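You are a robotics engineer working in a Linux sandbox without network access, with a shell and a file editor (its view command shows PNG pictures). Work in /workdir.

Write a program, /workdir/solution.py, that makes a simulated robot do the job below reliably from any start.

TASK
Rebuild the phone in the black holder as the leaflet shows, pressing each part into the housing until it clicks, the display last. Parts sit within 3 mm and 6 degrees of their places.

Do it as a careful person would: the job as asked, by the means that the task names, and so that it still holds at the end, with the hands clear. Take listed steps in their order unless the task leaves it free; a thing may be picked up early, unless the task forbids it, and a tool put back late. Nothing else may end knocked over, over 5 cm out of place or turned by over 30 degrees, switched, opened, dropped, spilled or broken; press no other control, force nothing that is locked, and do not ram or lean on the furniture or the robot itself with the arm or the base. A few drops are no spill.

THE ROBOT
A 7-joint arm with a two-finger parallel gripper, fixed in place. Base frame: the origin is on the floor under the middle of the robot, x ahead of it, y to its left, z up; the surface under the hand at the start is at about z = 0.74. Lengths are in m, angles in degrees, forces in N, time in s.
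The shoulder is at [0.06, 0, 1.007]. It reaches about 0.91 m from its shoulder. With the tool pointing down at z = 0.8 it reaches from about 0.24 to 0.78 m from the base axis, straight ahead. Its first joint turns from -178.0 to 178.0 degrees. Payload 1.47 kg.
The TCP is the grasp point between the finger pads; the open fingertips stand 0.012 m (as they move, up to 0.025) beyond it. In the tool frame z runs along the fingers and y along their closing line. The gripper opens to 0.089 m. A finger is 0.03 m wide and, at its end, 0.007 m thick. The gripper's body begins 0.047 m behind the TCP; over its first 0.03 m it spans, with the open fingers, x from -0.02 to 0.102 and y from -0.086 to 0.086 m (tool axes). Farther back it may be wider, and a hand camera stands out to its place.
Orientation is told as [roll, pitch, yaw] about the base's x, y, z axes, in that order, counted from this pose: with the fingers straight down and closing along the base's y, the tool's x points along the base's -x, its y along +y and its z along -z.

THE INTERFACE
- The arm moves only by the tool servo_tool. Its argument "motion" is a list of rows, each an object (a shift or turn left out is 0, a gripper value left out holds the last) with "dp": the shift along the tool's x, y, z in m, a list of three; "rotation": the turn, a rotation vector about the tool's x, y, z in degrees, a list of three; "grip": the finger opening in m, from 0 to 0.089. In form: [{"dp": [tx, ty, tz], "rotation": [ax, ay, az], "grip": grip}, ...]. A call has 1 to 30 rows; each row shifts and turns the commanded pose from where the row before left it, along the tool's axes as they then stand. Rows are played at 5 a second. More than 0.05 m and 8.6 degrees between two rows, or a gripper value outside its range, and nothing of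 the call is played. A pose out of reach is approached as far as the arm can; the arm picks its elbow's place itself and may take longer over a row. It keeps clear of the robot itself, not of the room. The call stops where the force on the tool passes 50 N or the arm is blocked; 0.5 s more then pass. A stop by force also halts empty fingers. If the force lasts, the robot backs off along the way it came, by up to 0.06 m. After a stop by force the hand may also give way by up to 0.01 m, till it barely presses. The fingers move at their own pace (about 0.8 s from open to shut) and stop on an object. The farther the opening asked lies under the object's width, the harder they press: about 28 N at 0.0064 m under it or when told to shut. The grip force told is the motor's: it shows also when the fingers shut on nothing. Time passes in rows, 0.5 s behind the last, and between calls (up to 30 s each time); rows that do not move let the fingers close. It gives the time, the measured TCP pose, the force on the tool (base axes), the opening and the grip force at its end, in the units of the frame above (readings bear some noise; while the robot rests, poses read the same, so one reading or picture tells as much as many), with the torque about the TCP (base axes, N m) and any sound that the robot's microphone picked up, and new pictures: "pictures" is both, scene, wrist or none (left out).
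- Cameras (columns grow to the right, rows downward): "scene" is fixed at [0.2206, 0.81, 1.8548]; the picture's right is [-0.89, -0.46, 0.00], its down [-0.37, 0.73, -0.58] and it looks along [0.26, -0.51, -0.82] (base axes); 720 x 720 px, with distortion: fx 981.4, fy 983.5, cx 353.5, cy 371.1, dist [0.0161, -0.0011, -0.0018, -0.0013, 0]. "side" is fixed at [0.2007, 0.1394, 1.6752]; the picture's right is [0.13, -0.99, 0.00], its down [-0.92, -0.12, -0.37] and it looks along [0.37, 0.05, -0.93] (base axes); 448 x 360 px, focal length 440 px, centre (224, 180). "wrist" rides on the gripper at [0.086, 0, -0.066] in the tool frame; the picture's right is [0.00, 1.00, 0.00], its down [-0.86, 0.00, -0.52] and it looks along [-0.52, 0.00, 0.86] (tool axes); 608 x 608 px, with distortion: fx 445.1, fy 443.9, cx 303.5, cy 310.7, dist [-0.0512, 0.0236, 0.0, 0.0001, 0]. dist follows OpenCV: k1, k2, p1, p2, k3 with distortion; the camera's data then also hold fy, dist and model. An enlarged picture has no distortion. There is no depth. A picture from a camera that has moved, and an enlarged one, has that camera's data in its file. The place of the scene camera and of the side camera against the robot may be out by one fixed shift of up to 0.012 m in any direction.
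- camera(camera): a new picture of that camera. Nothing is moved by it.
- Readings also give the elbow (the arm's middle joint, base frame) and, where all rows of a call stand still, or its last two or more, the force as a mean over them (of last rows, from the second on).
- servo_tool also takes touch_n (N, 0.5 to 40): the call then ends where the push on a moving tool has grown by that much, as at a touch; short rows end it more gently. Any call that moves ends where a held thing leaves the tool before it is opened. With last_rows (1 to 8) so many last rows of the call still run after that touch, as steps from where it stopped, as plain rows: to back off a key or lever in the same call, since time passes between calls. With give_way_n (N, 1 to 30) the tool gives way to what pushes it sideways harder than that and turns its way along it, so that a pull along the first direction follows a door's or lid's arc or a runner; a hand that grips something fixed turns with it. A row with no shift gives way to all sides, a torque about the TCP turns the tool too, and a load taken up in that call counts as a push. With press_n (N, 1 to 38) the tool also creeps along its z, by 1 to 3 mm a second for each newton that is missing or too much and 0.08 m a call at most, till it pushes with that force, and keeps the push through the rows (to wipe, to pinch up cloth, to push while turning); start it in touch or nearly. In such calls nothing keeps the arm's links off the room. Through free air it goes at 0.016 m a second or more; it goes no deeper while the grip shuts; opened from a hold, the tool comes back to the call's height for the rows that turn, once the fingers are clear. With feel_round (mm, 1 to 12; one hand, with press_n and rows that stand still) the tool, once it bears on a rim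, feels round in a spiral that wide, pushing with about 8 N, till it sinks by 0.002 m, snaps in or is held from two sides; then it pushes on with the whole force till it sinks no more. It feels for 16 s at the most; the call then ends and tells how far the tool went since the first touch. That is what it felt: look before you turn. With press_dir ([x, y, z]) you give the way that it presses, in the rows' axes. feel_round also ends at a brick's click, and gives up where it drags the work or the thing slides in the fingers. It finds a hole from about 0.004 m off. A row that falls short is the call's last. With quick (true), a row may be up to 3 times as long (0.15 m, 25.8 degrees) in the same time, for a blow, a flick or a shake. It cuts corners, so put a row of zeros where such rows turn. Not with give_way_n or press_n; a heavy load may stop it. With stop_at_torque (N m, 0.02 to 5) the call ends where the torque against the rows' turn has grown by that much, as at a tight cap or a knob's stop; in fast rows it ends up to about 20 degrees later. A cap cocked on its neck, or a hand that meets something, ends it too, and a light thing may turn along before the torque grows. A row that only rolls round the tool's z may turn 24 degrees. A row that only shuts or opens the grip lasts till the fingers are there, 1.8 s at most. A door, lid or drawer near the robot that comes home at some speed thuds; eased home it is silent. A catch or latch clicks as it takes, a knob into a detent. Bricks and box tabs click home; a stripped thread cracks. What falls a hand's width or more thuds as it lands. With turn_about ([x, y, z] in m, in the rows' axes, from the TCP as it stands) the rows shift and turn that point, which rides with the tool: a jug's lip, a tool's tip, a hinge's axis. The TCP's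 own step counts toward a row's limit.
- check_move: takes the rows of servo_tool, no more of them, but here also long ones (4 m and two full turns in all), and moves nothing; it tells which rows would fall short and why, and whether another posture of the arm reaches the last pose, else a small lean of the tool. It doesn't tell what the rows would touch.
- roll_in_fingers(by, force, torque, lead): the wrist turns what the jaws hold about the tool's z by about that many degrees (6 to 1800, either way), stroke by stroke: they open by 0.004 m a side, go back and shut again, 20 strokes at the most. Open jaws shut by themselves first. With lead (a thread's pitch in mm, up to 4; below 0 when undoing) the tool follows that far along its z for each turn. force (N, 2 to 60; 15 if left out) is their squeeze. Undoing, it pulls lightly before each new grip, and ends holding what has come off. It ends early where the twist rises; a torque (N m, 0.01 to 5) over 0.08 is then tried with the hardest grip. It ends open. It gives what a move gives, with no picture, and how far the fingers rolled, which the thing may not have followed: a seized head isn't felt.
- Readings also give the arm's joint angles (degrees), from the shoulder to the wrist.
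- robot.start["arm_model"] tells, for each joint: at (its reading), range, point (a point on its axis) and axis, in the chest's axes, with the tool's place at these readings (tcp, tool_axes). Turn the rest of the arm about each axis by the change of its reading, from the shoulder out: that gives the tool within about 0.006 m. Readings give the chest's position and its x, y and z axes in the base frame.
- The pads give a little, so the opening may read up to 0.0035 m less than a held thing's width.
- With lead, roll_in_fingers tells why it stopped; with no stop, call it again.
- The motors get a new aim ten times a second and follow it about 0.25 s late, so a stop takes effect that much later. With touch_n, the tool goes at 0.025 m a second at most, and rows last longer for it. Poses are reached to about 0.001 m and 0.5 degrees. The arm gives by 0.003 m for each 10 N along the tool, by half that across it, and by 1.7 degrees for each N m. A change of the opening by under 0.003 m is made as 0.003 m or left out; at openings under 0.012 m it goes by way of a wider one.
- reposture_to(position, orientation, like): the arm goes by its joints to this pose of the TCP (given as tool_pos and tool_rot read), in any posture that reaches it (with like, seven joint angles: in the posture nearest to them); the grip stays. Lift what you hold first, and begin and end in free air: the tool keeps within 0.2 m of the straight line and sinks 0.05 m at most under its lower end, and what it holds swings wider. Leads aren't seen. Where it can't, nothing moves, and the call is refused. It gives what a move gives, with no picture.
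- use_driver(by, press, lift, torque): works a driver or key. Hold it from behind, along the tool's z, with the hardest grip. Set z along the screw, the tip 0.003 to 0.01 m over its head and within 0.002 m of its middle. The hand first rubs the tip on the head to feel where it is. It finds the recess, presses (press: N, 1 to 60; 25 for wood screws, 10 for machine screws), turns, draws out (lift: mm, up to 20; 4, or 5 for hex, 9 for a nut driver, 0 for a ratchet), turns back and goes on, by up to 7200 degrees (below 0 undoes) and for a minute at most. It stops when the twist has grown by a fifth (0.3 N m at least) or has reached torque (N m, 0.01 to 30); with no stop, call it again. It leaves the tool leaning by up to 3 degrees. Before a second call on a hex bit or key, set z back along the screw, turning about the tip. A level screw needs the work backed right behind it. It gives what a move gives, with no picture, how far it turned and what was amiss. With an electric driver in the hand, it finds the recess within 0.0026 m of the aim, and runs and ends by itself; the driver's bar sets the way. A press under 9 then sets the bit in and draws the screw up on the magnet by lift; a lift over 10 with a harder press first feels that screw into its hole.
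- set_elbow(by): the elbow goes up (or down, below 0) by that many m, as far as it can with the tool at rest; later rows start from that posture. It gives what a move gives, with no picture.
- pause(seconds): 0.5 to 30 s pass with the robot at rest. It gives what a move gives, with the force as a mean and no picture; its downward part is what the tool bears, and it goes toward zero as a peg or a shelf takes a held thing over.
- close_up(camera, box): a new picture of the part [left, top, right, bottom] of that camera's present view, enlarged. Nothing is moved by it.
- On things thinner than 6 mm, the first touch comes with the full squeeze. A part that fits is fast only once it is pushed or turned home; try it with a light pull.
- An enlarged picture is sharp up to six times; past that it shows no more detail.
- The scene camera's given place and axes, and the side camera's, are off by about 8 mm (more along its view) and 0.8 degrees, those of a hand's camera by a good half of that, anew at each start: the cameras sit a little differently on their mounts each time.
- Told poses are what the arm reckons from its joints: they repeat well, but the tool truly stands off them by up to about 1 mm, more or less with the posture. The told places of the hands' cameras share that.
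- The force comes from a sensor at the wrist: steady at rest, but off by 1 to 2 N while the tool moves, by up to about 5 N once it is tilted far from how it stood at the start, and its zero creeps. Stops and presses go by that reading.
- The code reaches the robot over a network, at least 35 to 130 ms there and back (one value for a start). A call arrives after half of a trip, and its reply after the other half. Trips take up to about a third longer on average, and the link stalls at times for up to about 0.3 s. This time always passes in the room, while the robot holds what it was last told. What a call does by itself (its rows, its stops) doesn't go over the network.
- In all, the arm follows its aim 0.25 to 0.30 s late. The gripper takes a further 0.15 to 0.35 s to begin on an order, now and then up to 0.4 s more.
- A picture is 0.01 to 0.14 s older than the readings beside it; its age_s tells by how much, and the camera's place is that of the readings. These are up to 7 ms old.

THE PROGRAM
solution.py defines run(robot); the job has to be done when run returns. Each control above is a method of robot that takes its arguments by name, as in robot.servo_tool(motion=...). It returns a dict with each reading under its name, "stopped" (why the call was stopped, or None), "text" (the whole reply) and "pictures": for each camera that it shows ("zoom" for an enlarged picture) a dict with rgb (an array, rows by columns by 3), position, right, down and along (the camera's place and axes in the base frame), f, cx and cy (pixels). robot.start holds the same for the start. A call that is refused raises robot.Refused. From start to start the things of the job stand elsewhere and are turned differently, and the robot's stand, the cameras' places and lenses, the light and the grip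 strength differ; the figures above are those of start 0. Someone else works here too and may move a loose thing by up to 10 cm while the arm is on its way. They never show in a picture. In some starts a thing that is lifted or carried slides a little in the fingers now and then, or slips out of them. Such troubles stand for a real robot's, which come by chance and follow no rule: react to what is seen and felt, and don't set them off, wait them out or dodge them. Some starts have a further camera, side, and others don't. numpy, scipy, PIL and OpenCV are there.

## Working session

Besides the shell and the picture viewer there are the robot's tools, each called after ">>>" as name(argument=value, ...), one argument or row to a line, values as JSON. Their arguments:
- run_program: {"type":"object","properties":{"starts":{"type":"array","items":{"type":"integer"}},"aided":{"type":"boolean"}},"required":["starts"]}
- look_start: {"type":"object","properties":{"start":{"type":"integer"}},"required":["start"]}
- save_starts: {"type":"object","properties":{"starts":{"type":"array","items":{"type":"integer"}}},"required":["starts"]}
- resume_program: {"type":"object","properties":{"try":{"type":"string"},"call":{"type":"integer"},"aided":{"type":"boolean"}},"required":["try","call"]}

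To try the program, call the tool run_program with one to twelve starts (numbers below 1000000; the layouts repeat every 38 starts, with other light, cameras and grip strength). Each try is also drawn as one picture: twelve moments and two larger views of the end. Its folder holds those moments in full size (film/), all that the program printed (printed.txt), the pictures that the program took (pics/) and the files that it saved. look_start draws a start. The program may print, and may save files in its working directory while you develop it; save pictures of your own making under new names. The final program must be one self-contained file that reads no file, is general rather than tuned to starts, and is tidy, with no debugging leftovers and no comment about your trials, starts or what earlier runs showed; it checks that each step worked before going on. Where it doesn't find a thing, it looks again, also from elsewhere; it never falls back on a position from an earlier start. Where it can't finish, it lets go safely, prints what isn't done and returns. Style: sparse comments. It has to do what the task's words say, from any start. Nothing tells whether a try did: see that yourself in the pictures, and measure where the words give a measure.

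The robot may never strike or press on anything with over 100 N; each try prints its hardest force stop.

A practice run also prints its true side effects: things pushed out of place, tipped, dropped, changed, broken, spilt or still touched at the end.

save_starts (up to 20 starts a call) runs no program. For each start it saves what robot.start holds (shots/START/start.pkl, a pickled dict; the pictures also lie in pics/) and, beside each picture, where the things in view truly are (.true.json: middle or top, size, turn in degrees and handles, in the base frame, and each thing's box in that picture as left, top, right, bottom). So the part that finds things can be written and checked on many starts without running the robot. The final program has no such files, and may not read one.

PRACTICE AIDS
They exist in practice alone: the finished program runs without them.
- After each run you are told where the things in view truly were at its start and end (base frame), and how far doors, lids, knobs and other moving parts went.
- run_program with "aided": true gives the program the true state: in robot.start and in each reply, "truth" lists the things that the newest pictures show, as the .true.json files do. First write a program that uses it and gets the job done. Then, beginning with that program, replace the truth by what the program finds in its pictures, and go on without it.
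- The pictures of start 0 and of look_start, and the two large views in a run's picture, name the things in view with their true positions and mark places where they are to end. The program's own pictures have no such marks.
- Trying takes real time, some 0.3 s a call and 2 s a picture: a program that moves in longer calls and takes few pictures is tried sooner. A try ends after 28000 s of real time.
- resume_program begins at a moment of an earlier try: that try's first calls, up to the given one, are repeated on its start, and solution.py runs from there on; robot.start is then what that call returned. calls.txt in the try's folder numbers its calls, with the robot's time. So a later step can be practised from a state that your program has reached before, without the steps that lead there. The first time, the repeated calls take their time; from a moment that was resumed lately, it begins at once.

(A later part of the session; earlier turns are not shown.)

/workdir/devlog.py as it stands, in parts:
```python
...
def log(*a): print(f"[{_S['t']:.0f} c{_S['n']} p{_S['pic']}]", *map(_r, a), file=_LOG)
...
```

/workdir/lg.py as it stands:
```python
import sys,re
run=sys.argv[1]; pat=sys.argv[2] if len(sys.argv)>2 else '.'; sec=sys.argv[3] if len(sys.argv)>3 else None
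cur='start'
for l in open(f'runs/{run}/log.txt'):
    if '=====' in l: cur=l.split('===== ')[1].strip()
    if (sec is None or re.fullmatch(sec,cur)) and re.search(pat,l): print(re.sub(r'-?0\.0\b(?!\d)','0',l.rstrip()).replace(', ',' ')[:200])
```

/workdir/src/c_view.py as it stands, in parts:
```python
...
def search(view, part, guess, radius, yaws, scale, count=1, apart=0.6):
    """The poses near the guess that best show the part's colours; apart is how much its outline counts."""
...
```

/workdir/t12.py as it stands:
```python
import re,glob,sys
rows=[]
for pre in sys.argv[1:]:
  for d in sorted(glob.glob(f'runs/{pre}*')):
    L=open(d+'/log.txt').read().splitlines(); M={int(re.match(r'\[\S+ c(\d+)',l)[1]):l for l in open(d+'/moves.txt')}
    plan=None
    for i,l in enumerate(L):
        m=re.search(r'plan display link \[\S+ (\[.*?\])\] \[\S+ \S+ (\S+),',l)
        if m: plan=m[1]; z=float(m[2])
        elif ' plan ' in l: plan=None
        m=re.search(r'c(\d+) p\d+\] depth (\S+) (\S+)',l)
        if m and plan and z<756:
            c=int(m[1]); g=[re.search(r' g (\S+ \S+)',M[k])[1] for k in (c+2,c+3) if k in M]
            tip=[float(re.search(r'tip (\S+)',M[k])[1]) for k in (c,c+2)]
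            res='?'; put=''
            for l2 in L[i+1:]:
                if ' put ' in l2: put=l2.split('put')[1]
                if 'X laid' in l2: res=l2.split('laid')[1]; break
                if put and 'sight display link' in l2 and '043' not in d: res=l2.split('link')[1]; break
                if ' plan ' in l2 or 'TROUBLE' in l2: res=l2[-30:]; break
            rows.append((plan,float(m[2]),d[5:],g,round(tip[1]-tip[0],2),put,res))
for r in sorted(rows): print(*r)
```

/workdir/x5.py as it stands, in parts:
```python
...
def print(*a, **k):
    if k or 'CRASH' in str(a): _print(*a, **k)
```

>>> run_program(
  starts=[75,63,38,40,41,45,46,51,52,53,56,58],
  aided=false,
)

```text
start 75: the program ran to its end; ended at 966 s after 721 calls; force stops 0; side effects: none; picture: runs/044_start75/film.png
truly, at the start (base frame, m): phone housing middle [0.611, 0.382, 0.755], turned -64.0 degrees; main board middle [0.553, 0.525, 0.754], turned -64.0 degrees; flat battery middle [0.447, 0.538, 0.745], turned -170.0 degrees; main camera middle [0.595, -0.059, 0.754], turned -116.0 degrees; earpiece middle [0.535, -0.021, 0.754], turned -126.0 degrees; selfie camera middle [0.566, -0.105, 0.754], turned -127.0 degrees; loudspeaker middle [0.505, 0.091, 0.754], turned -117.0 degrees; charging module middle [0.468, 0.032, 0.754], turned -127.0 degrees; vibration motor middle [0.506, -0.068, 0.754], turned -122.0 degrees; shield can middle [0.501, 0.322, 0.753], turned -62.0 degrees; display link middle [0.479, 0.372, 0.753], turned -71.0 degrees; link cover middle [0.456, 0.422, 0.752], turned -63.0 degrees; motor bracket middle [0.432, 0.477, 0.752], turned -70.0 degrees; display panel middle [0.612, 0.027, 0.752], turned -124.0 degrees; small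 parts board middle [0.541, -0.002, 0.746], turned -122.0 degrees
truly, at the end (base frame, m): phone housing middle [0.61, 0.19, 0.757], turned -90.0 degrees; main board middle [0.612, 0.172, 0.758], turned -90.0 degrees; flat battery middle [0.612, 0.201, 0.758], turned -90.0 degrees; main camera middle [0.663, 0.171, 0.758], turned -91.0 degrees; earpiece middle [0.665, 0.191, 0.758], turned 90.0 degrees; loudspeaker middle [0.558, 0.173, 0.758], turned -90.0 degrees; charging module middle [0.558, 0.194, 0.758], turned -90.0 degrees; shield can middle [0.604, 0.172, 0.76], turned -90.0 degrees; link cover middle [0.64, 0.172, 0.761], turned -91.0 degrees; motor bracket middle [0.558, 0.201, 0.76], turned -90.0 degrees; display panel middle [0.61, 0.19, 0.762], turned -90.0 degrees; phone leaflet middle [0.84, 0.128, 0.873], turned -91.0 degrees; small parts board middle [0.541, -0.002, 0.746], turned -122.0 degrees; large parts board middle [0.54, 0.432, 0.746], turned -66.0 degrees
Trying again: the main board slipped out.
Trying again: the main board slipped out.
Trying again: the battery slipped out.
The phone is rebuilt.

start 63: the program ran to its end; ended at 880 s after 653 calls; force stops 0; side effects: none; picture: runs/044_start63/film.png
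truly, at the start (base frame, m): phone housing middle [0.59, 0.342, 0.755], turned -69.0 degrees; main board middle [0.543, 0.49, 0.754], turned -69.0 degrees; flat battery middle [0.604, 0.14, 0.756], turned -6.0 degrees; main camera middle [0.7, -0.025, 0.754], turned -84.0 degrees; earpiece middle [0.63, -0.025, 0.754], turned -94.0 degrees; selfie camera middle [0.7, -0.08, 0.754], turned -95.0 degrees; loudspeaker middle [0.545, 0.055, 0.754], turned -85.0 degrees; charging module middle [0.545, -0.015, 0.754], turned -96.0 degrees; vibration motor middle [0.63, -0.08, 0.754], turned -90.0 degrees; shield can middle [0.475, 0.291, 0.753], turned -67.0 degrees; display link middle [0.457, 0.343, 0.753], turned -76.0 degrees; link cover middle [0.439, 0.395, 0.752], turned -68.0 degrees; motor bracket middle [0.419, 0.451, 0.752], turned -75.0 degrees; display panel middle [0.67, 0.057, 0.752], turned -92.0 degrees; large parts board middle [0.523, 0.398, 0.746], turned -71.0 degrees
truly, at the end (base frame, m): phone housing middle [0.61, 0.19, 0.757], turned -90.0 degrees; main board middle [0.612, 0.172, 0.758], turned -90.0 degrees; flat battery middle [0.612, 0.201, 0.758], turned -90.0 degrees; main camera middle [0.663, 0.17, 0.758], turned -93.0 degrees; earpiece middle [0.665, 0.191, 0.758], turned -91.0 degrees; loudspeaker middle [0.558, 0.173, 0.758], turned -90.0 degrees; charging module middle [0.558, 0.194, 0.758], turned -89.0 degrees; shield can middle [0.604, 0.172, 0.76], turned -91.0 degrees; display link middle [0.64, 0.172, 0.759], turned -93.0 degrees; link cover middle [0.64, 0.172, 0.761], turned -90.0 degrees; motor bracket middle [0.558, 0.201, 0.76], turned -91.0 degrees; display panel middle [0.61, 0.19, 0.762], turned -90.0 degrees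; small parts board middle [0.625, -0.005, 0.746], turned -90.0 degrees; phone leaflet middle [0.868, 0.153, 0.873], turned -91.0 degrees; large parts board middle [0.523, 0.398, 0.746], turned -71.0 degrees
Trying again: the battery slipped out.
The phone is rebuilt.

start 38: the program ran to its end; ended at 815 s after 627 calls; force stops 0; side effects: none; picture: runs/044_start38/film.png
truly, at the start (base frame, m): phone housing middle [0.67, 0.32, 0.755], turned -88.0 degrees; main board middle [0.675, 0.475, 0.754], turned -88.0 degrees; flat battery middle [0.436, 0.208, 0.742], turned -168.0 degrees; main camera middle [0.665, -0.041, 0.754], turned -79.0 degrees; earpiece middle [0.595, -0.047, 0.754], turned -89.0 degrees; selfie camera middle [0.67, -0.095, 0.754], turned -90.0 degrees; loudspeaker middle [0.503, 0.025, 0.754], turned -80.0 degrees; charging module middle [0.51, -0.044, 0.754], turned -91.0 degrees; vibration motor middle [0.6, -0.102, 0.754], turned -85.0 degrees; shield can middle [0.545, 0.31, 0.753], turned -86.0 degrees; display link middle [0.545, 0.365, 0.753], turned -95.0 degrees; link cover middle [0.545, 0.42, 0.752], turned -87.0 degrees; motor bracket middle [0.545, 0.48, 0.752], turned -94.0 degrees; display panel middle [0.628, 0.038, 0.752], turned -87.0 degrees
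truly, at the end (base frame, m): phone housing middle [0.61, 0.19, 0.757], turned -90.0 degrees; main board middle [0.612, 0.172, 0.758], turned -90.0 degrees; flat battery middle [0.612, 0.201, 0.758], turned -90.0 degrees; main camera middle [0.663, 0.171, 0.758], turned -90.0 degrees; earpiece middle [0.665, 0.191, 0.758], turned -90.0 degrees; loudspeaker middle [0.558, 0.173, 0.758], turned -90.0 degrees; charging module middle [0.558, 0.194, 0.758], turned -91.0 degrees; shield can middle [0.604, 0.172, 0.76], turned -90.0 degrees; display link middle [0.64, 0.172, 0.759], turned -91.0 degrees; link cover middle [0.64, 0.172, 0.761], turned -91.0 degrees; motor bracket middle [0.558, 0.201, 0.76], turned -90.0 degrees; display panel middle [0.61, 0.19, 0.762], turned -90.0 degrees; large parts board middle [0.625, 0.395, 0.746], turned -90.0 degrees; small parts board middle [0.588, -0.027, 0.746], turned -85.0 degrees; phone leaflet middle [0.873, 0.267, 0.873], turned -91.0 degrees
The phone is rebuilt.

start 40: the program ran to its end; ended at 859 s after 649 calls; force stops 0; side effects: none; picture: runs/044_start40/film.png
truly, at the start (base frame, m): phone housing middle [0.672, 0.242, 0.755], turned -109.0 degrees; main board middle [0.733, 0.385, 0.754], turned -109.0 degrees; flat battery middle [0.786, 0.413, 0.75], turned 126.0 degrees; main camera middle [0.701, -0.145, 0.754], turned -77.0 degrees; earpiece middle [0.632, -0.153, 0.754], turned -87.0 degrees; selfie camera middle [0.708, -0.2, 0.754], turned -88.0 degrees; loudspeaker middle [0.538, -0.084, 0.754], turned -78.0 degrees; charging module middle [0.546, -0.153, 0.754], turned -89.0 degrees; vibration motor middle [0.638, -0.208, 0.754], turned -83.0 degrees; shield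 can middle [0.552, 0.278, 0.753], turned -107.0 degrees; display link middle [0.572, 0.329, 0.753], turned -116.0 degrees; link cover middle [0.592, 0.381, 0.752], turned -108.0 degrees; motor bracket middle [0.613, 0.437, 0.752], turned -115.0 degrees; display panel middle [0.662, -0.067, 0.752], turned -85.0 degrees; phone clip middle [0.566, 0.538, 0.788], turned -90.0 degrees; large parts board middle [0.657, 0.328, 0.746], turned -111.0 degrees
truly, at the end (base frame, m): phone housing middle [0.66, 0.09, 0.757], turned -90.0 degrees; main board middle [0.662, 0.072, 0.758], turned -90.0 degrees; flat battery middle [0.662, 0.101, 0.758], turned -90.0 degrees; main camera middle [0.713, 0.07, 0.758], turned -90.0 degrees; earpiece middle [0.715, 0.091, 0.758], turned -90.0 degrees; loudspeaker middle [0.608, 0.073, 0.758], turned -90.0 degrees; charging module middle [0.608, 0.094, 0.758], turned -90.0 degrees; shield can middle [0.654, 0.072, 0.76], turned -90.0 degrees; display link middle [0.69, 0.072, 0.759], turned -90.0 degrees; link cover middle [0.69, 0.072, 0.761], turned -90.0 degrees; motor bracket middle [0.608, 0.101, 0.76], turned -89.0 degrees; display panel middle [0.66, 0.09, 0.762], turned -90.0 degrees; phone leaflet middle [0.929, 0.09, 0.873], turned -90.0 degrees; small parts board middle [0.624, -0.134, 0.746], turned -83.0 degrees; large parts board middle [0.657, 0.328, 0.746], turned -111.0 degrees
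The phone is rebuilt.

start 41: the program ran to its end; ended at 897 s after 668 calls; force stops 0; side effects: none; picture: runs/044_start41/film.png
truly, at the start (base frame, m): phone housing middle [0.444, -0.525, 0.755], turned 161.0 degrees; main board middle [0.587, -0.585, 0.754], turned 161.0 degrees; flat battery middle [0.304, -0.666, 0.742], turned 89.0 degrees; main camera middle [0.007, -0.544, 0.754], turned 159.0 degrees; earpiece middle [0.039, -0.482, 0.754], turned 149.0 degrees; selfie camera middle [-0.042, -0.519, 0.754], turned 148.0 degrees; loudspeaker middle [0.149, -0.442, 0.754], turned 158.0 degrees; charging module middle [0.087, -0.41, 0.754], turned 147.0 degrees; vibration motor middle [-0.01, -0.457, 0.754], turned 153.0 degrees; shield can middle [0.48, -0.404, 0.753], turned 163.0 degrees; display link middle [0.531, -0.424, 0.753], turned 154.0 degrees; link cover middle [0.582, -0.444, 0.752], turned 162.0 degrees; motor bracket middle [0.638, -0.466, 0.752], turned 155.0 degrees; display panel middle [0.094, -0.555, 0.752], turned 151.0 degrees; small parts board middle [0.059, -0.486, 0.746], turned 153.0 degrees; phone leaflet middle [0.304, -0.793, 0.873], turned 179.0 degrees
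truly, at the end (base frame, m): phone housing middle [0.29, -0.56, 0.757], turned 180.0 degrees; main board middle [0.272, -0.562, 0.758], turned 180.0 degrees; flat battery middle [0.301, -0.562, 0.758], turned 180.0 degrees; earpiece middle [0.291, -0.615, 0.758], turned 180.0 degrees; loudspeaker middle [0.273, -0.508, 0.758], turned -180.0 degrees; charging module middle [0.294, -0.508, 0.758], turned 179.0 degrees; shield can middle [0.272, -0.554, 0.76], turned 180.0 degrees; link cover middle [0.272, -0.59, 0.761], turned 179.0 degrees; motor bracket middle [0.301, -0.508, 0.76], turned 180.0 degrees; display panel middle [0.29, -0.56, 0.762], turned -180.0 degrees; phone leaflet middle [0.304, -0.793, 0.873], turned 179.0 degrees; small parts board middle [0.059, -0.486, 0.746], turned 153.0 degrees; large parts board middle [0.53, -0.51, 0.746], turned 159.0 degrees
Trying again: the battery slipped out.
The phone is rebuilt.

start 45: the program ran to its end; ended at 817 s after 637 calls; force stops 0; side effects: none; picture: runs/044_start45/film.png
truly, at the start (base frame, m): phone housing middle [0.394, -0.516, 0.755], turned -177.0 degrees; main board middle [0.549, -0.518, 0.754], turned -177.0 degrees; flat battery middle [0.157, -0.604, 0.757], turned 58.0 degrees; main camera middle [0.026, -0.647, 0.754], turned -177.0 degrees; earpiece middle [0.029, -0.577, 0.754], turned 173.0 degrees; selfie camera middle [-0.029, -0.645, 0.754], turned 172.0 degrees; loudspeaker middle [0.113, -0.496, 0.754], turned -178.0 degrees; charging module middle [0.043, -0.493, 0.754], turned 171.0 degrees; vibration motor middle [-0.026, -0.575, 0.754], turned 177.0 degrees; shield can middle [0.382, -0.391, 0.753], turned -175.0 degrees; display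 link middle [0.436, -0.39, 0.753], turned 176.0 degrees; link cover middle [0.491, -0.389, 0.752], turned -176.0 degrees; motor bracket middle [0.551, -0.388, 0.752], turned 177.0 degrees; display panel middle [0.109, -0.621, 0.752], turned 175.0 degrees; small parts board middle [0.049, -0.573, 0.746], turned 177.0 degrees; large parts board middle [0.468, -0.47, 0.746], turned -179.0 degrees
truly, at the end (base frame, m): phone housing middle [0.24, -0.56, 0.757], turned 180.0 degrees; main board middle [0.222, -0.562, 0.758], turned 180.0 degrees; flat battery middle [0.251, -0.562, 0.758], turned 180.0 degrees; main camera middle [0.22, -0.613, 0.759], turned 180.0 degrees; earpiece middle [0.241, -0.615, 0.758], turned 180.0 degrees; loudspeaker middle [0.223, -0.508, 0.758], turned -180.0 degrees; charging module middle [0.244, -0.508, 0.758], turned -179.0 degrees; shield can middle [0.222, -0.554, 0.76], turned -180.0 degrees; link cover middle [0.222, -0.59, 0.761], turned 180.0 degrees; motor bracket middle [0.251, -0.508, 0.76], turned 180.0 degrees; display panel middle [0.24, -0.56, 0.762], turned 180.0 degrees; small parts board middle [0.049, -0.573, 0.746], turned 177.0 degrees; phone leaflet middle [0.296, -0.829, 0.873], turned 180.0 degrees; large parts board middle [0.468, -0.47, 0.746], turned -179.0 degrees
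The phone is rebuilt.

start 46: the program ran to its end; ended at 827 s after 637 calls; force stops 0; side effects: none; picture: runs/044_start46/film.png
truly, at the start (base frame, m): phone housing middle [0.636, 0.363, 0.755], turned -93.0 degrees; main board middle [0.654, 0.517, 0.754], turned -93.0 degrees; flat battery middle [0.77, 0.13, 0.742], turned 139.0 degrees; main camera middle [0.653, 0.034, 0.754], turned -86.0 degrees; earpiece middle [0.583, 0.036, 0.754], turned -96.0 degrees; selfie camera middle [0.651, -0.021, 0.754], turned -97.0 degrees; loudspeaker middle [0.5, 0.118, 0.754], turned -87.0 degrees; charging module middle [0.498, 0.048, 0.754], turned -98.0 degrees; vibration motor middle [0.581, -0.019, 0.754], turned -92.0 degrees; shield can middle [0.51, 0.364, 0.753], turned -91.0 degrees; display link middle [0.515, 0.419, 0.753], turned -100.0 degrees; link cover middle [0.52, 0.473, 0.752], turned -92.0 degrees; motor bracket middle [0.525, 0.533, 0.752], turned -99.0 degrees; display panel middle [0.625, 0.117, 0.752], turned -94.0 degrees; green wide plug middle [0.482, -0.313, 0.744], turned -90.0 degrees; green usb cable middle [0.402, -0.335, 0.742]
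truly, at the end (base frame, m): phone housing middle [0.66, 0.24, 0.757], turned -90.0 degrees; main board middle [0.662, 0.222, 0.758], turned -90.0 degrees; flat battery middle [0.662, 0.251, 0.758], turned -90.0 degrees; main camera middle [0.713, 0.221, 0.758], turned -89.0 degrees; earpiece middle [0.715, 0.241, 0.758], turned -90.0 degrees; loudspeaker middle [0.608, 0.223, 0.758], turned -89.0 degrees; charging module middle [0.608, 0.244, 0.758], turned -92.0 degrees; shield can middle [0.654, 0.222, 0.76], turned -90.0 degrees; link cover middle [0.69, 0.222, 0.761], turned -90.0 degrees; motor bracket middle [0.608, 0.251, 0.76], turned -90.0 degrees; display panel middle [0.66, 0.24, 0.762], turned -90.0 degrees; small parts board middle [0.579, 0.056, 0.746], turned -92.0 degrees; large parts board middle [0.598, 0.442, 0.746], turned -95.0 degrees; phone leaflet middle [0.933, 0.181, 0.873], turned -90.0 degrees
The phone is rebuilt.

start 51: the program ran to its end; ended at 860 s after 655 calls; force stops 0; side effects: none; picture: runs/044_start51/film.png
truly, at the start (base frame, m): phone housing middle [0.371, -0.614, 0.755], turned -178.0 degrees; main board middle [0.526, -0.619, 0.754], turned -178.0 degrees; flat battery middle [0.541, -0.411, 0.744], turned -131.0 degrees; main camera middle [-0.011, -0.608, 0.754], turned 178.0 degrees; earpiece middle [-0.002, -0.538, 0.754], turned 168.0 degrees; selfie camera middle [-0.066, -0.6, 0.754], turned 167.0 degrees; loudspeaker middle [0.089, -0.465, 0.754], turned 177.0 degrees; charging module middle [0.019, -0.456, 0.754], turned 166.0 degrees; vibration motor middle [-0.056, -0.531, 0.754], turned 172.0 degrees; shield can middle [0.361, -0.489, 0.753], turned -176.0 degrees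; display link middle [0.416, -0.489, 0.753], turned 175.0 degrees; link cover middle [0.471, -0.489, 0.752], turned -177.0 degrees; motor bracket middle [0.531, -0.489, 0.752], turned 176.0 degrees; display panel middle [0.074, -0.589, 0.752], turned 170.0 degrees; small parts board middle [0.019, -0.536, 0.746], turned 172.0 degrees; green wide plug middle [-0.313, -0.382, 0.744], turned 180.0 degrees
truly, at the end (base frame, m): phone housing middle [0.24, -0.56, 0.757], turned -180.0 degrees; main board middle [0.222, -0.562, 0.758], turned 180.0 degrees; flat battery middle [0.251, -0.562, 0.758], turned -180.0 degrees; loudspeaker middle [0.223, -0.508, 0.758], turned -180.0 degrees; charging module middle [0.244, -0.508, 0.758], turned -180.0 degrees; shield can middle [0.222, -0.554, 0.76], turned 179.0 degrees; link cover middle [0.222, -0.59, 0.761], turned 180.0 degrees; motor bracket middle [0.251, -0.508, 0.76], turned -180.0 degrees; display panel middle [0.24, -0.56, 0.762], turned 180.0 degrees; phone leaflet middle [0.248, -0.812, 0.873], turned -180.0 degrees; large parts board middle [0.446, -0.569, 0.746], turned -180.0 degrees; small parts board middle [0.019, -0.536, 0.746], turned 172.0 degrees
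The phone is rebuilt.

start 52: the program ran to its end; ended at 1044 s after 776 calls; force stops 0; side effects: none; picture: runs/044_start52/film.png
truly, at the start (base frame, m): phone housing middle [0.566, 0.354, 0.755], turned -81.0 degrees; main board middle [0.553, 0.509, 0.754], turned -81.0 degrees; flat battery middle [0.541, 0.52, 0.756], turned 132.0 degrees; main camera middle [0.605, -0.014, 0.754], turned -82.0 degrees; earpiece middle [0.535, -0.017, 0.754], turned -92.0 degrees; selfie camera middle [0.607, -0.069, 0.754], turned -93.0 degrees; loudspeaker middle [0.447, 0.059, 0.754], turned -83.0 degrees; charging module middle [0.449, -0.01, 0.754], turned -94.0 degrees; vibration motor middle [0.537, -0.072, 0.754], turned -88.0 degrees; shield can middle [0.443, 0.33, 0.753], turned -79.0 degrees; display link middle [0.437, 0.384, 0.753], turned -88.0 degrees; link cover middle [0.43, 0.439, 0.752], turned -80.0 degrees; motor bracket middle [0.423, 0.499, 0.752], turned -87.0 degrees; display panel middle [0.571, 0.067, 0.752], turned -90.0 degrees; small parts board middle [0.529, 0.003, 0.746], turned -88.0 degrees
truly, at the end (base frame, m): phone housing middle [0.61, 0.19, 0.757], turned -90.0 degrees; main board middle [0.612, 0.173, 0.758], turned -90.0 degrees; flat battery middle [0.612, 0.202, 0.758], turned -90.0 degrees; main camera middle [0.663, 0.171, 0.758], turned -90.0 degrees; earpiece middle [0.665, 0.191, 0.758], turned -89.0 degrees; loudspeaker middle [0.558, 0.173, 0.758], turned -90.0 degrees; charging module middle [0.558, 0.194, 0.758], turned -91.0 degrees; shield can middle [0.604, 0.173, 0.76], turned -89.0 degrees; link cover middle [0.64, 0.173, 0.761], turned 90.0 degrees; motor bracket middle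 [0.558, 0.201, 0.76], turned -90.0 degrees; display panel middle [0.61, 0.19, 0.762], turned -90.0 degrees; small parts board middle [0.529, 0.003, 0.746], turned -88.0 degrees; large parts board middle [0.512, 0.424, 0.746], turned -83.0 degrees; phone leaflet middle [0.88, 0.303, 0.873], turned -91.0 degrees
Trying again: the battery is not where it was seen.
Trying again: the shield can slipped out.
Trying again: the link cover slipped out.
Trying again: the display slipped out.
Trying again: the display slipped out.
Trying again: the display had to be pushed into the open.
The phone is rebuilt.

start 53: the program ran to its end; ended at 961 s after 682 calls; force stops 0; side effects: none; picture: runs/044_start53/film.png
truly, at the start (base frame, m): phone housing middle [0.586, 0.235, 0.755], turned -111.0 degrees; main board middle [0.651, 0.375, 0.754], turned -111.0 degrees; flat battery middle [0.469, 0.385, 0.746], turned 18.0 degrees; main camera middle [0.682, -0.178, 0.754], turned -92.0 degrees; earpiece middle [0.613, -0.169, 0.754], turned -102.0 degrees; selfie camera middle [0.675, -0.233, 0.754], turned -103.0 degrees; loudspeaker middle [0.54, -0.077, 0.754], turned -93.0 degrees; charging module middle [0.53, -0.147, 0.754], turned -104.0 degrees; vibration motor middle [0.605, -0.223, 0.754], turned -98.0 degrees; shield can middle [0.467, 0.275, 0.753], turned -109.0 degrees; display link middle [0.489, 0.326, 0.753], turned -118.0 degrees; link cover middle [0.51, 0.376, 0.752], turned -110.0 degrees; motor bracket middle [0.534, 0.431, 0.752], turned -117.0 degrees; display panel middle [0.664, -0.093, 0.752], turned -100.0 degrees; phone clip middle [0.516, 0.538, 0.788], turned -90.0 degrees; large parts board middle [0.574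, 0.322, 0.746], turned -113.0 degrees
truly, at the end (base frame, m): phone housing middle [0.61, 0.09, 0.757], turned -90.0 degrees; main board middle [0.612, 0.072, 0.758], turned -90.0 degrees; flat battery middle [0.612, 0.101, 0.758], turned -90.0 degrees; main camera middle [0.663, 0.07, 0.758], turned -90.0 degrees; earpiece middle [0.665, 0.091, 0.758], turned -90.0 degrees; loudspeaker middle [0.558, 0.073, 0.758], turned -91.0 degrees; charging module middle [0.558, 0.094, 0.758], turned -89.0 degrees; shield can middle [0.604, 0.072, 0.76], turned -90.0 degrees; display link middle [0.64, 0.072, 0.759], turned -90.0 degrees; link cover middle [0.64, 0.072, 0.761], turned -90.0 degrees; motor bracket middle [0.558, 0.101, 0.76], turned -89.0 degrees; display panel middle [0.61, 0.09, 0.762], turned -90.0 degrees; phone leaflet middle [0.867, 0.115, 0.873], turned -89.0 degrees; large parts board middle [0.574, 0.322, 0.746], turned -113.0 degrees; small parts board middle [0.611, -0.148, 0.746], turned -98.0 degrees
Trying again: the selfie camera slipped out.
The phone is rebuilt.

start 56: the program ran to its end; ended at 854 s after 647 calls; force stops 0; side effects: none; picture: runs/044_start56/film.png
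truly, at the start (base frame, m): phone housing middle [0.695, 0.247, 0.755], turned -96.0 degrees; main board middle [0.721, 0.4, 0.754], turned -96.0 degrees; flat battery middle [0.714, 0.506, 0.742], turned -87.0 degrees; main camera middle [0.69, -0.052, 0.754], turned -53.0 degrees; earpiece middle [0.63, -0.088, 0.754], turned -63.0 degrees; selfie camera middle [0.718, -0.099, 0.754], turned -64.0 degrees; loudspeaker middle [0.516, -0.063, 0.754], turned -54.0 degrees; charging module middle [0.552, -0.123, 0.754], turned -65.0 degrees; vibration motor middle [0.658, -0.135, 0.754], turned -59.0 degrees; shield can middle [0.569, 0.255, 0.753], turned -94.0 degrees; display link middle [0.577, 0.31, 0.753], turned -103.0 degrees; link cover middle [0.585, 0.364, 0.752], turned -95.0 degrees; motor bracket middle [0.593, 0.423, 0.752], turned -102.0 degrees; display panel middle [0.622, 0.003, 0.752], turned -61.0 degrees; small parts board middle [0.615, -0.073, 0.746], turned -59.0 degrees; green wide plug middle [0.482, -0.413, 0.744], turned -90.0 degrees
truly, at the end (base frame, m): phone housing middle [0.66, 0.14, 0.757], turned -90.0 degrees; main board middle [0.662, 0.123, 0.758], turned -90.0 degrees; flat battery middle [0.662, 0.152, 0.758], turned -90.0 degrees; loudspeaker middle [0.608, 0.123, 0.758], turned -89.0 degrees; charging module middle [0.608, 0.144, 0.758], turned -91.0 degrees; shield can middle [0.654, 0.123, 0.76], turned -91.0 degrees; display link middle [0.69, 0.123, 0.759], turned -90.0 degrees; link cover middle [0.69, 0.123, 0.761], turned -90.0 degrees; motor bracket middle [0.608, 0.151, 0.76], turned -90.0 degrees; display panel middle [0.66, 0.14, 0.762], turned -90.0 degrees; large parts board middle [0.66, 0.328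, 0.746], turned -98.0 degrees; small parts board middle [0.615, -0.073, 0.746], turned -59.0 degrees; phone leaflet middle [0.926, 0.122, 0.873], turned -92.0 degrees
The phone is rebuilt.

start 58: the program ran to its end; ended at 838 s after 651 calls; force stops 0; side effects: none; picture: runs/044_start58/film.png
truly, at the start (base frame, m): phone housing middle [0.668, 0.33, 0.755], turned -87.0 degrees; main board middle [0.67, 0.485, 0.754], turned -87.0 degrees; flat battery middle [0.694, 0.447, 0.75], turned 82.0 degrees; main camera middle [0.685, -0.006, 0.754], turned -60.0 degrees; earpiece middle [0.621, -0.034, 0.754], turned -70.0 degrees; selfie camera middle [0.707, -0.057, 0.754], turned -71.0 degrees; loudspeaker middle [0.511, 0.005, 0.754], turned -61.0 degrees; charging module middle [0.539, -0.059, 0.754], turned -72.0 degrees; vibration motor middle [0.643, -0.085, 0.754], turned -66.0 degrees; shield can middle [0.543, 0.319, 0.753], turned -85.0 degrees; display link middle [0.542, 0.374, 0.753], turned -94.0 degrees; link cover middle [0.541, 0.429, 0.752], turned -86.0 degrees; motor bracket middle [0.54, 0.488, 0.752], turned -93.0 degrees; display panel middle [0.625, 0.057, 0.752], turned -68.0 degrees; small parts board middle [0.608, -0.018, 0.746], turned -66.0 degrees
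truly, at the end (base frame, m): phone housing middle [0.61, 0.19, 0.757], turned -90.0 degrees; main board middle [0.612, 0.172, 0.758], turned -90.0 degrees; flat battery middle [0.612, 0.201, 0.758], turned -90.0 degrees; main camera middle [0.663, 0.171, 0.758], turned -91.0 degrees; earpiece middle [0.665, 0.191, 0.758], turned -90.0 degrees; loudspeaker middle [0.558, 0.173, 0.758], turned -90.0 degrees; charging module middle [0.558, 0.194, 0.758], turned -91.0 degrees; shield can middle [0.604, 0.172, 0.76], turned -90.0 degrees; display link middle [0.64, 0.172, 0.759], turned -90.0 degrees; link cover middle [0.64, 0.172, 0.761], turned -90.0 degrees; motor bracket middle [0.558, 0.201, 0.76], turned -89.0 degrees; display panel middle [0.61, 0.19, 0.762], turned -90.0 degrees; small parts board middle [0.608, -0.018, 0.746], turned -66.0 degrees; large parts board middle [0.621, 0.405, 0.746], turned -89.0 degrees; phone leaflet middle [0.879, 0.19, 0.873], turned -90.0 degrees
Trying again: the battery slipped out.
The phone is rebuilt.
```

View /workdir/runs/044_start52/film.png

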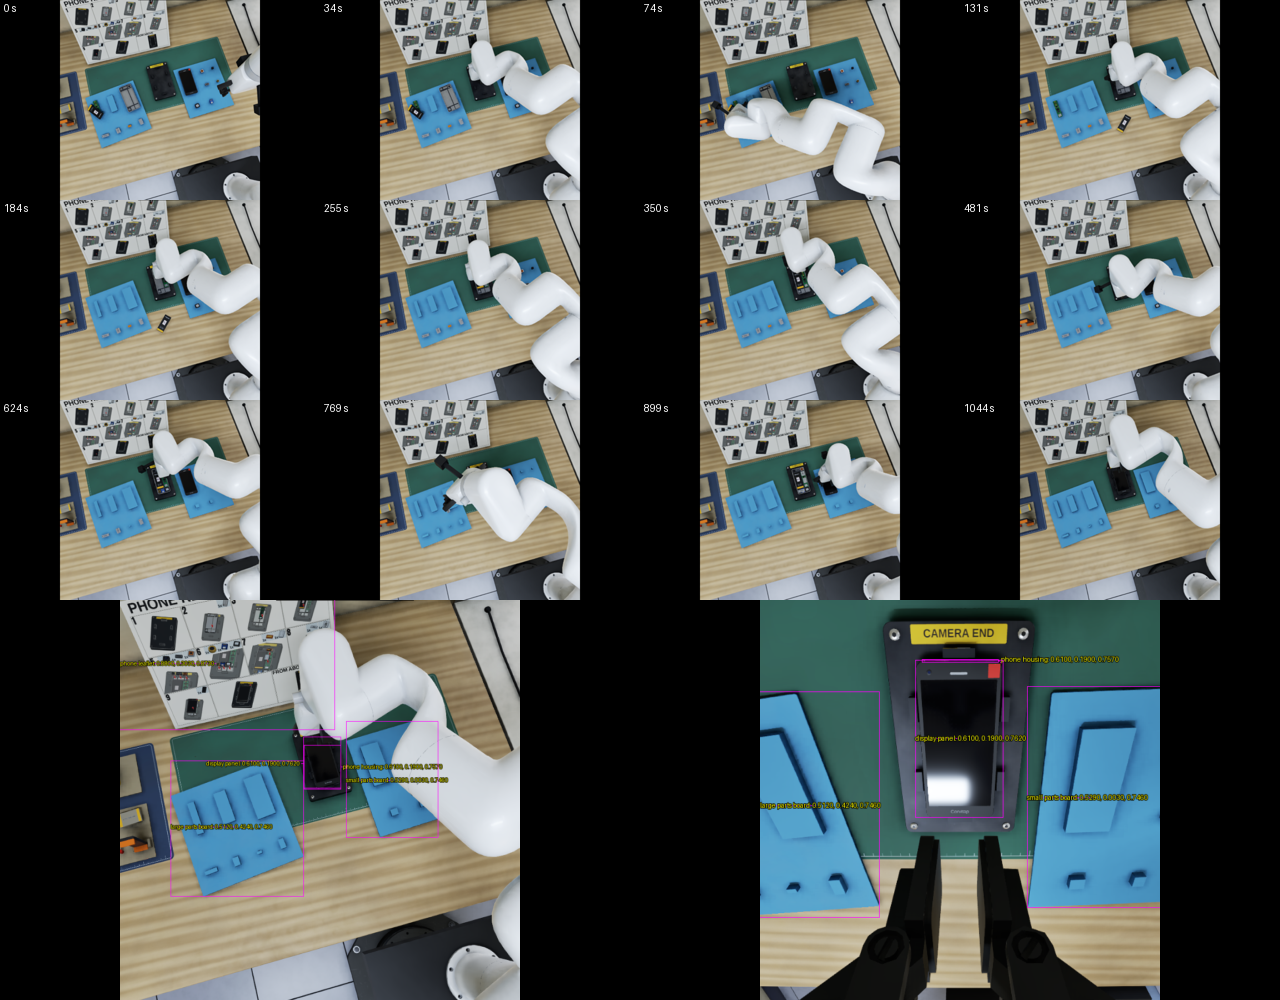

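```bash
cd /workdir && cat > t13.py <<'E'
import re,glob,sys
for pre in sys.argv[1:]:
  for d in sorted(glob.glob(f'runs/{pre}*')):
    L=open(d+'/log.txt').read().splitlines(); M=[(int(re.match(r'\[\S+ c(\d+)',l)[1]),l) for l in open(d+'/moves.txt')]
    for l in L:
        if ' plan ' in l: plan=l
        if '] depth ' in l: dep=l
        if 'slipped' in l:
            a,b=(int(re.search(r' c(\d+)',x)[1]) for x in (dep,l))
            print(d[5:],plan[:130]); print('   ',dep)
            print('    ',' | '.join(re.sub(r'\[(\S+) .*tip (\S+) .* g (\S+ \S+) .*\] *(.{0,20}).*',r't\1 z\2 g\3 \4',m.strip()) for c,m in M if a<=c<=b))
E
python t13.py 044 042; python t12.py 044 | cut -c1-180
```

```text
044_start41 [208 c148 p45] plan battery [7.46, [90, 0.0, 0, 1, 10]] [328.52, -359.39, 740.48, -0.0, -0.0, -150.1]
    [220 c157 p46] depth 4.83 2.4 [-0.03, 0.11, -0.15]
     t220.0 z740.87 g42.5 0.0  | t221.9 z740.48 g33.1 0.1  | t223.5 z740.7 g32.0 7.6  | t224.9 z740.67 g32.0 16.4  | t226.1 z754.97 g32.0 16.5  | t227.2 z768.97 g32.0 17.2  | t229.5 z767.79 g25.2 0.0 stopped in row 9: th
044_start52 [640 c487 p108] plan shield can [5.89, [90, 0, 0, 1, 10]] [442.79, 329.98, 753.11, 0.0, 0.0, -79.17]
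    [647 c493 p109] depth 2.97 1.07 [-0.1, 0.74, 0.0]
     t647.0 z752.86 g26.0 0.0  | t648.6 z752.7 g16.9 0.1  | t650.2 z752.71 g16.1 7.8  | t651.4 z767.21 g16.1 7.5  | t652.4 z768.91 g16.1 7.4  | t655.4 z769.16 g16.1 7.5  | t656.6 z767.03 g16.1 7.1  | t658.1 z764.43 g16.1 7.6  | t659.5 z764.73 g16.1 7.0  | t660.8 z764.53 g16.1 7.2  | t662.2 z764.48 g16.1 7.5  | t663.6 z764.58 g16.1 7.2  | t664.6 z763.42 g12.7 0.0 stopped in row 4: th
044_start52 [745 c568 p122] plan link cover [6.05, [180, 0, 0, 1, 10]] [429.15, 438.92, 753.1, 0.0, 0.0, -80.26]
    [753 c574 p123] depth 3.1 1.2 [0.17, 0.99, 0.44]
     t752.6 z751.18 g32.8 0.0  | t754.2 z750.83 g23.9 0.1  | t755.4 z750.8 g22.9 7.4  | t756.6 z765.9 g22.9 7.8  | t757.6 z768.9 g22.9 6.9  | t759.8 z768.9 g20.0 0.1 stopped in row 8: th
044_start52 [890 c672 p142] plan display [0.05, [90, 0.0, 0, 1, 10]] [570.75, 66.9, 750.35, 0.0, -0.0, -89.59]
    [898 c678 p143] depth 4.13 2.23 [0.35, 0.59, 0.41]
     t897.7 z753.4 g69.9 0.1  | t899.3 z751.04 g60.8 0.1  | t900.6 z750.96 g60.1 7.8  | t902.2 z750.96 g60.1 16.8  | t903.4 z765.86 g60.1 16.4  | t904.5 z768.76 g60.1 15.9  | t906.3 z768.15 g54.1 0.1 stopped in row 7: th
044_start52 [918 c695 p147] plan display [278.46, [90, 27.0, 60, 0.5, 5]] [594.29, 130.16, 753.4, 12.8, 12.95, -88.56]
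    [930 c702 p148] depth -0.14 -0.61 [0.5, 0.2, 0.8]
     t929.9 z752.24 g64.7 0.1 stopped in row 6: th | t930.9 z752.1 g64.7 0.5  | t932.1 z751.77 g61.1 0.2  | t933.5 z751.15 g57.2 0.0  | t934.7 z766.25 g57.2 0.0 
044_start53 [275 c194 p58] plan selfie camera [10.5, [180, 0, 0, 1, 10]] [674.04, -233.37, 753.09, -0.0, -0.0, -102.54]
    [283 c200 p59] depth 3.89 1.99 [-0.13, 0.12, -0.03]
     t283.4 z753.67 g20.0 0.0  | t285.1 z753.77 g10.8 0.0  | t286.9 z753.78 g10.0 9.0  | t288.3 z768.6 g6.0 0.0 stopped in row 3: th
044_start58 [68 c52 p30] plan battery [14.12, [0, 0, 30, 1, 10]] [694.58, 446.35, 750.69, -11.64, 12.98, 81.19]
    [76 c58 p31] depth 4.15 3.23 [0.04, -0.09, 0.07]
     t76.0 z752.55 g88.4 0.1  | t77.5 z750.98 g83.3 0.1  | t79.1 z750.88 g81.9 8.4  | t80.7 z750.9 g81.9 20.8  | t81.9 z765.59 g81.9 21.3  | t83.5 z775.28 g81.9 20.9  | t88.8 z772.33 g76.5 0.0 stopped in row 25: t | t90.2 z772.64 g76.5 0.0 
044_start63 [76 c56 p27] plan battery [1.49, [90, -9.0, 0, 1, 10]] [604.03, 139.82, 754.56, 0.0, 0.0, -7.03]
    [84 c62 p28] depth 3.78 1.88 [0.45, -0.39, -0.22]
     t84.1 z756.31 g41.9 0.0  | t85.7 z755.39 g32.6 0.1  | t87.0 z755.39 g32.0 7.5  | t88.5 z755.39 g32.0 15.7  | t89.8 z770.39 g32.0 15.6  | t92.7 z769.03 g25.3 0.0 stopped in row 8: th
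044_start75 [141 c103 p37] plan main board [13.68, [90, 0.0, 6, 1, 10]] [552.62, 526.07, 753.37, 0.12, 0.33, -64.49]
    [152 c110 p38] depth 3.91 2.04 [-0.23, -0.06, 0.0]
     t152.4 z752.19 g29.2 0.0  | t154.0 z751.92 g20.5 0.1  | t155.4 z752.04 g18.7 6.2  | t157.0 z752.04 g18.7 15.3  | t158.2 z767.39 g18.7 15.4  | t159.3 z768.94 g18.7 16.0  | t162.7 z768.75 g12.2 0.0 stopped in row 14: t
044_start75 [179 c127 p42] plan main board [37.29, [180, -5.5, 12, 1, 10]] [614.9, 307.32, 741.15, -3.26, -3.63, -78.84]
    [188 c133 p43] depth 4.11 2.31 [-0.22, 0.05, 0.18]
     t187.7 z742.04 g88.6 0.1  | t189.3 z741.06 g83.5 1.0  | t190.7 z741.31 g82.1 8.5  | t192.3 z741.51 g82.1 15.0  | t193.5 z755.21 g82.1 0.1 
044_start75 [274 c195 p54] plan battery [7.51, [90, 0.0, 0, 1, 10]] [410.8, 231.5, 741.04, -0.0, -0.0, -90.67]
    [284 c202 p55] depth 4.19 2.29 [-0.34, 0.17, 0.21]
     t284.1 z742.18 g42.1 0.1  | t285.8 z741.25 g32.8 0.1  | t287.0 z741.27 g32.0 7.6  | t288.6 z741.23 g32.0 15.9  | t289.8 z756.17 g32.0 15.9  | t290.9 z769.17 g32.0 16.2  | t292.5 z768.4 g25.6 0.1 stopped in row 6: th
042_start22 [300 c214 p57] plan earpiece [8.95, [180, 0, 0, 1, 10]] [660.19, -122.08, 752.57, -0.0, -0.0, -99.71]
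    [313 c224 p58] depth 4.77 2.4 [-0.19, -0.21, -0.39]
     t313.4 z752.24 g20.0 0.0  | t315.0 z752.44 g10.8 0.0  | t316.8 z752.46 g9.9 9.2  | t318.3 z768.18 g5.9 0.0 stopped in row 3: th
042_start25 [680 c510 p111] plan shield can [7.05, [180, 0, 6, 1, 10]] [474.65, 291.01, 752.22, 0.0, 0.0, -66.94]
    [688 c516 p112] depth 2.76 0.88 [-0.28, -0.21, -0.34]
     t688.0 z752.43 g36.1 0.0  | t689.9 z751.77 g26.9 0.1  | t691.5 z752.44 g26.0 6.4  | t692.7 z766.14 g26.0 7.2  | t693.9 z768.64 g26.0 6.7  | t696.3 z768.09 g26.0 6.8  | t697.5 z765.87 g26.0 6.8  | t699.1 z764.12 g26.0 7.2  | t700.6 z763.64 g26.0 7.3  | t701.5 z763.07 g22.7 0.1 stopped in row 3: th
042_start32 [166 c131 p44] plan battery [15.35, [180, 0, 0, 1, 10]] [367.06, -326.88, 740.8, 0.0, 0.0, 8.34]
    [174 c137 p45] depth 3.97 2.07 [0.58, -0.42, -0.29]
     t173.9 z743.59 g88.4 0.1  | t175.5 z741.73 g83.2 0.1  | t177.1 z741.5 g82.0 7.4  | t179.0 z741.6 g82.0 14.9  | t180.2 z755.6 g82.0 15.4  | t181.2 z771.4 g82.0 14.8  | t186.6 z765.99 g75.2 0.0 stopped in row 23: t
042_start33 [214 c151 p50] plan battery [7.6, [90, 0.0, 0, 1, 10]] [458.91, 260.42, 741.44, -0.0, -0.0, -134.38]
    [224 c158 p51] depth 4.28 2.38 [0.05, -0.01, 0.01]
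     t224.2 z742.17 g42.0 0.1  | t225.8 z741.25 g33.1 0.1  | t227.5 z741.24 g31.9 8.8  | t229.7 z741.24 g31.9 16.1  | t230.9 z756.84 g31.9 17.1  | t232.0 z770.68 g31.9 16.9  | t233.7 z769.12 g25.2 0.1 stopped in row 7: th
042_start33 [734 c546 p120] plan shield can [10.03, [180, 0, 6, 1, 5]] [654.01, 222.87, 760.87, 0.0, 0.0, -89.18]
    [750 c557 p121] depth 2.01 0.13 [-0.1, -0.08, 6.22]
     t749.5 z761.51 g31.2 0.5  | t750.5 z759.77 g31.2 1.5  | t752.4 z759.25 g25.9 2.7  | t754.0 z759.32 g25.9 10.2  | t755.2 z771.23 g22.1 0.0 stopped in row 3: th
042_start34 [156 c119 p42] plan battery [39.11, [180, 0, 0, 1, 10]] [620.86, -407.5, 740.53, 0.0, 0.0, 8.94]
    [165 c125 p43] depth 3.86 1.96 [0.2, 0.1, 0.15]
     t164.8 z743.39 g88.8 0.1  | t166.4 z741.06 g82.8 0.0  | t167.6 z740.86 g81.9 8.3  | t169.2 z740.96 g81.9 16.4  | t170.4 z754.98 g81.9 15.9  | t171.7 z798.68 g81.9 15.7  | t175.6 z776.78 g75.6 0.1 stopped in row 17: t
[180, 0, 0, 1, 10] 2.93 044_start38 ['9.1 19.2', '9.1 19.3'] 0.19  [0.01, 0.43, 3.78, -0.2, -0.1, 0.01]  [[1.0, [0.46, -0.29, 0.0, 0.0, -0.0, -0.78]]]
[180, 0, 0, 1, 10] 2.99 044_start41 ['9.4 8.1', '9.4 8.8'] 0.03  [0.4, 0.01, 3.98, -0.2, 0.3, 0.1]  [[1.0, [0.06, 0.22, 0.0, -0.0, -0.0, 0.98]]]
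[180, 0, 0, 1, 10] 3.09 044_start58 ['8.8 11.0', '8.8 10.9'] 0.16  [-0.75, 0.56, 3.63, -0.0, 0.0, -0.1]  [[1.0, [0.23, -0.09, 0.0, 0.0, -0.0, -0.34]]]
[180, 0, 0, 1, 10] 3.14 044_start51 ['9.2 18.1', '9.2 19.1'] 0.16  [-0.3, -0.32, 3.04, -0.0, -0.1, -0.08]  [[1.0, [0.56, -0.05, 0.0, -0.0, -0.0, -0.36]]]
[180, 0, 0, 1, 10] 3.18 044_start53 ['9.2 18.5', '9.2 18.9'] 0.16  [0.22, 0.19, 3.46, -0.0, 0.1, 0.24]  [[1.0, [0.55, -0.11, 0.0, -0.0, -0.0, 0.3]]]
[180, 0, 0, 1, 10] 3.18 044_start75 ['9.4 7.4', '9.4 7.2'] 0.15  [-0.48, -0.03, 4.04, -0.2, 0.1, -0.09]  [[1.0, [0.64, -0.01, 0.0, -0.0, -0.0, 1.02]]]
[180, 0, 0, 1, 10] 3.36 044_start56 ['9.1 8.2', '9.1 7.3'] 0.31  [-0.01, 0.25, 3.73, -0.2, 0.0, -0.01]  [[1.0, [0.34, -0.14, 0.0, 0.0, -0.0, -0.33]]]
[180, 0, 0, 1, 10] 3.39 044_start46 ['9.2 7.2', '9.2 7.2'] 0.16  [0.06, 0.27, 4.04, -0.2, -0.1, -0.13]  [[1.0, [0.77, 0.09, 0.0, 0.0, -0.0, -0.78]]]
[180, 0, 0, 1, 10] 3.45 044_start45 ['9.1 19.1', '9.1 18.4'] 0.23  [0.02, -0.02, 4.62, 0.0, -0.2, -0.05]  [[1.0, [0.86, 0.15, 0.0, 0.0, -0.0, 0.86]]]
[180, 0, 0, 1, 10] 3.49 044_start52 ['9.1 7.1', '8.8 6.6'] 0.19  [-0.1, -0.3, 4.7, 0.3, -0.1, -0.14]  [[1.0, [0.32, -0.26, 0.0, 0.0, -0.0, 0.35]]]
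[180, 0, 0, 1, 10] 3.59 044_start63 ['9.3 7.3', '9.3 7.1'] 0.26  [-0.05, 0.23, 4.03, -0.2, 0.4, -0.14]  [[1.0, [0.07, 0.1, 0.0, 0.0, -0.0, -2.46]]]
[180, 0, 0, 1, 10] 3.61 044_start40 ['9.2 6.4', '9.2 6.7'] 0.23  [-2.2, 0.33, 11.65, 0.29, -0.13, 0.26]  [[0.79, [0.39, 0.08, 0.0, 0.0, -0.0, -0.43]], [0.79, [0.39, 0.08, -0.0, -0.
```

```bash
cd /workdir && python lg.py 044_start40 . "display link" | cut -c1-220; grep -h " put " runs/044*/log.txt | sed 's/.*put//' | python -c "
import sys,numpy as np
A=np.array([eval(l) for l in sys.stdin]); print(np.sort(A[:,2])[-12:], np.sort(np.hypot(A[:,0],A[:,1]))[-12:].round(1))"
```

```text
[552 c416 p93] ===== display link
[552 c416 p93] plan display link [7.23 [180 0 0 1 10]] [571.07 329.57 750.25 0 0 -116.15]
[559 c420 p94] sight display link [[1.0 [-0.5 0.94 2.3 0 0 -0.06]]]
[566 c423 p94] touch 0.53 8.23
[566 c424 p94] plan display link [7.23 [180 0 0 1 10]] [572.29 329.96 753.09 0 0 -116.21]
[569 c427 p95] sight display link [[0.88 [0.05 0.27 0 0 0 0.21]]]
[585 c438 p95] depth 3.61 1.4 [-0.41 -1.02 0.28]
[590 c442 p96] sight display link [[0.56 [0.5 0.33 2.13 -21.72 -7.72 -1.06]]]
[595 c446 p97] phone [-0.48 0.6 -0.33 0 0 -0.43] 0.9 0.57
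[595 c447 p98] sight display link [[0.52 [-0.8 -1.08 0.21 -21.55 0.65 -0.03]]]
[595 c447 p98] over [-0.27 -0.9 10.22 0 0.2 0.28]
[598 c450 p99] sight display link [[0.54 [1.63 -0.09 -2.12 -19.57 -0.31 -0.05]]]
[598 c450 p99] over [1.35 0.05 5.54 0 0.2 0.28]
[599 c452 p100] sight display link [[0.56 [0.81 -0.35 -0.27 -18.8 -0.84 0.1]]]
[599 c452 p100] over [0.74 -0.08 7.11 0 0.2 0.28]
[609 c460 p101] sight display link [[0.57 [-2.61 -0.39 1.4 -22.66 -8.71 -1.91]]]
[609 c460 p101] over [-2.67 0.03 8.73 -0.2 0.1 0.18]
[612 c463 p102] sight display link [[0.53 [1.48 -0.52 -0.22 -19.91 -0.17 -0.25]]]
[612 c463 p102] over [1.21 -0.35 7.35 -0.2 0.1 0.18]
[617 c468 p103] sight display link [[0.56 [-1.87 -0.43 1.22 -23.96 -8.13 -1.79]]]
[617 c468 p103] over [-1.95 -0.54 9.48 -24.05 -8.05 -1.68]
[620 c470 p103] put [-2.2 0.33 11.65 0.29 -0.13 0.26]
[623 c472 p103] eased [-0.39 -1.2] [0.24 -1.63 -2.99]
[624 c473 p103] eased [0.24 -1.63] [-0.61 -1.13 -3.02]
[626 c474 p103] eased [-0.61 -1.13] [-0.56 -1.7 -3.9]
[627 c476 p104] sight display link [[0.79 [0.39 0.08 0 0 0 -0.43]] [0.79 [0.39 0.08 0 0 0 -0.43]] [0.58 [0.41 1.99 0 0 0 -0.44]]]
[636 c482 p104] felt 1.04
[636 c482 p104] push [-0.24 0.16 0 0 0.08 0.01] [-0.5 -0.9 0.4] True
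[ 5.93  6.01  6.05  6.18  6.18  6.28  6.33  6.45  6.46  6.7   7.74 11.65] [0.7 0.7 0.8 0.8 0.8 0.8 0.9 0.9 0.9 0.9 1.  2.2]
```

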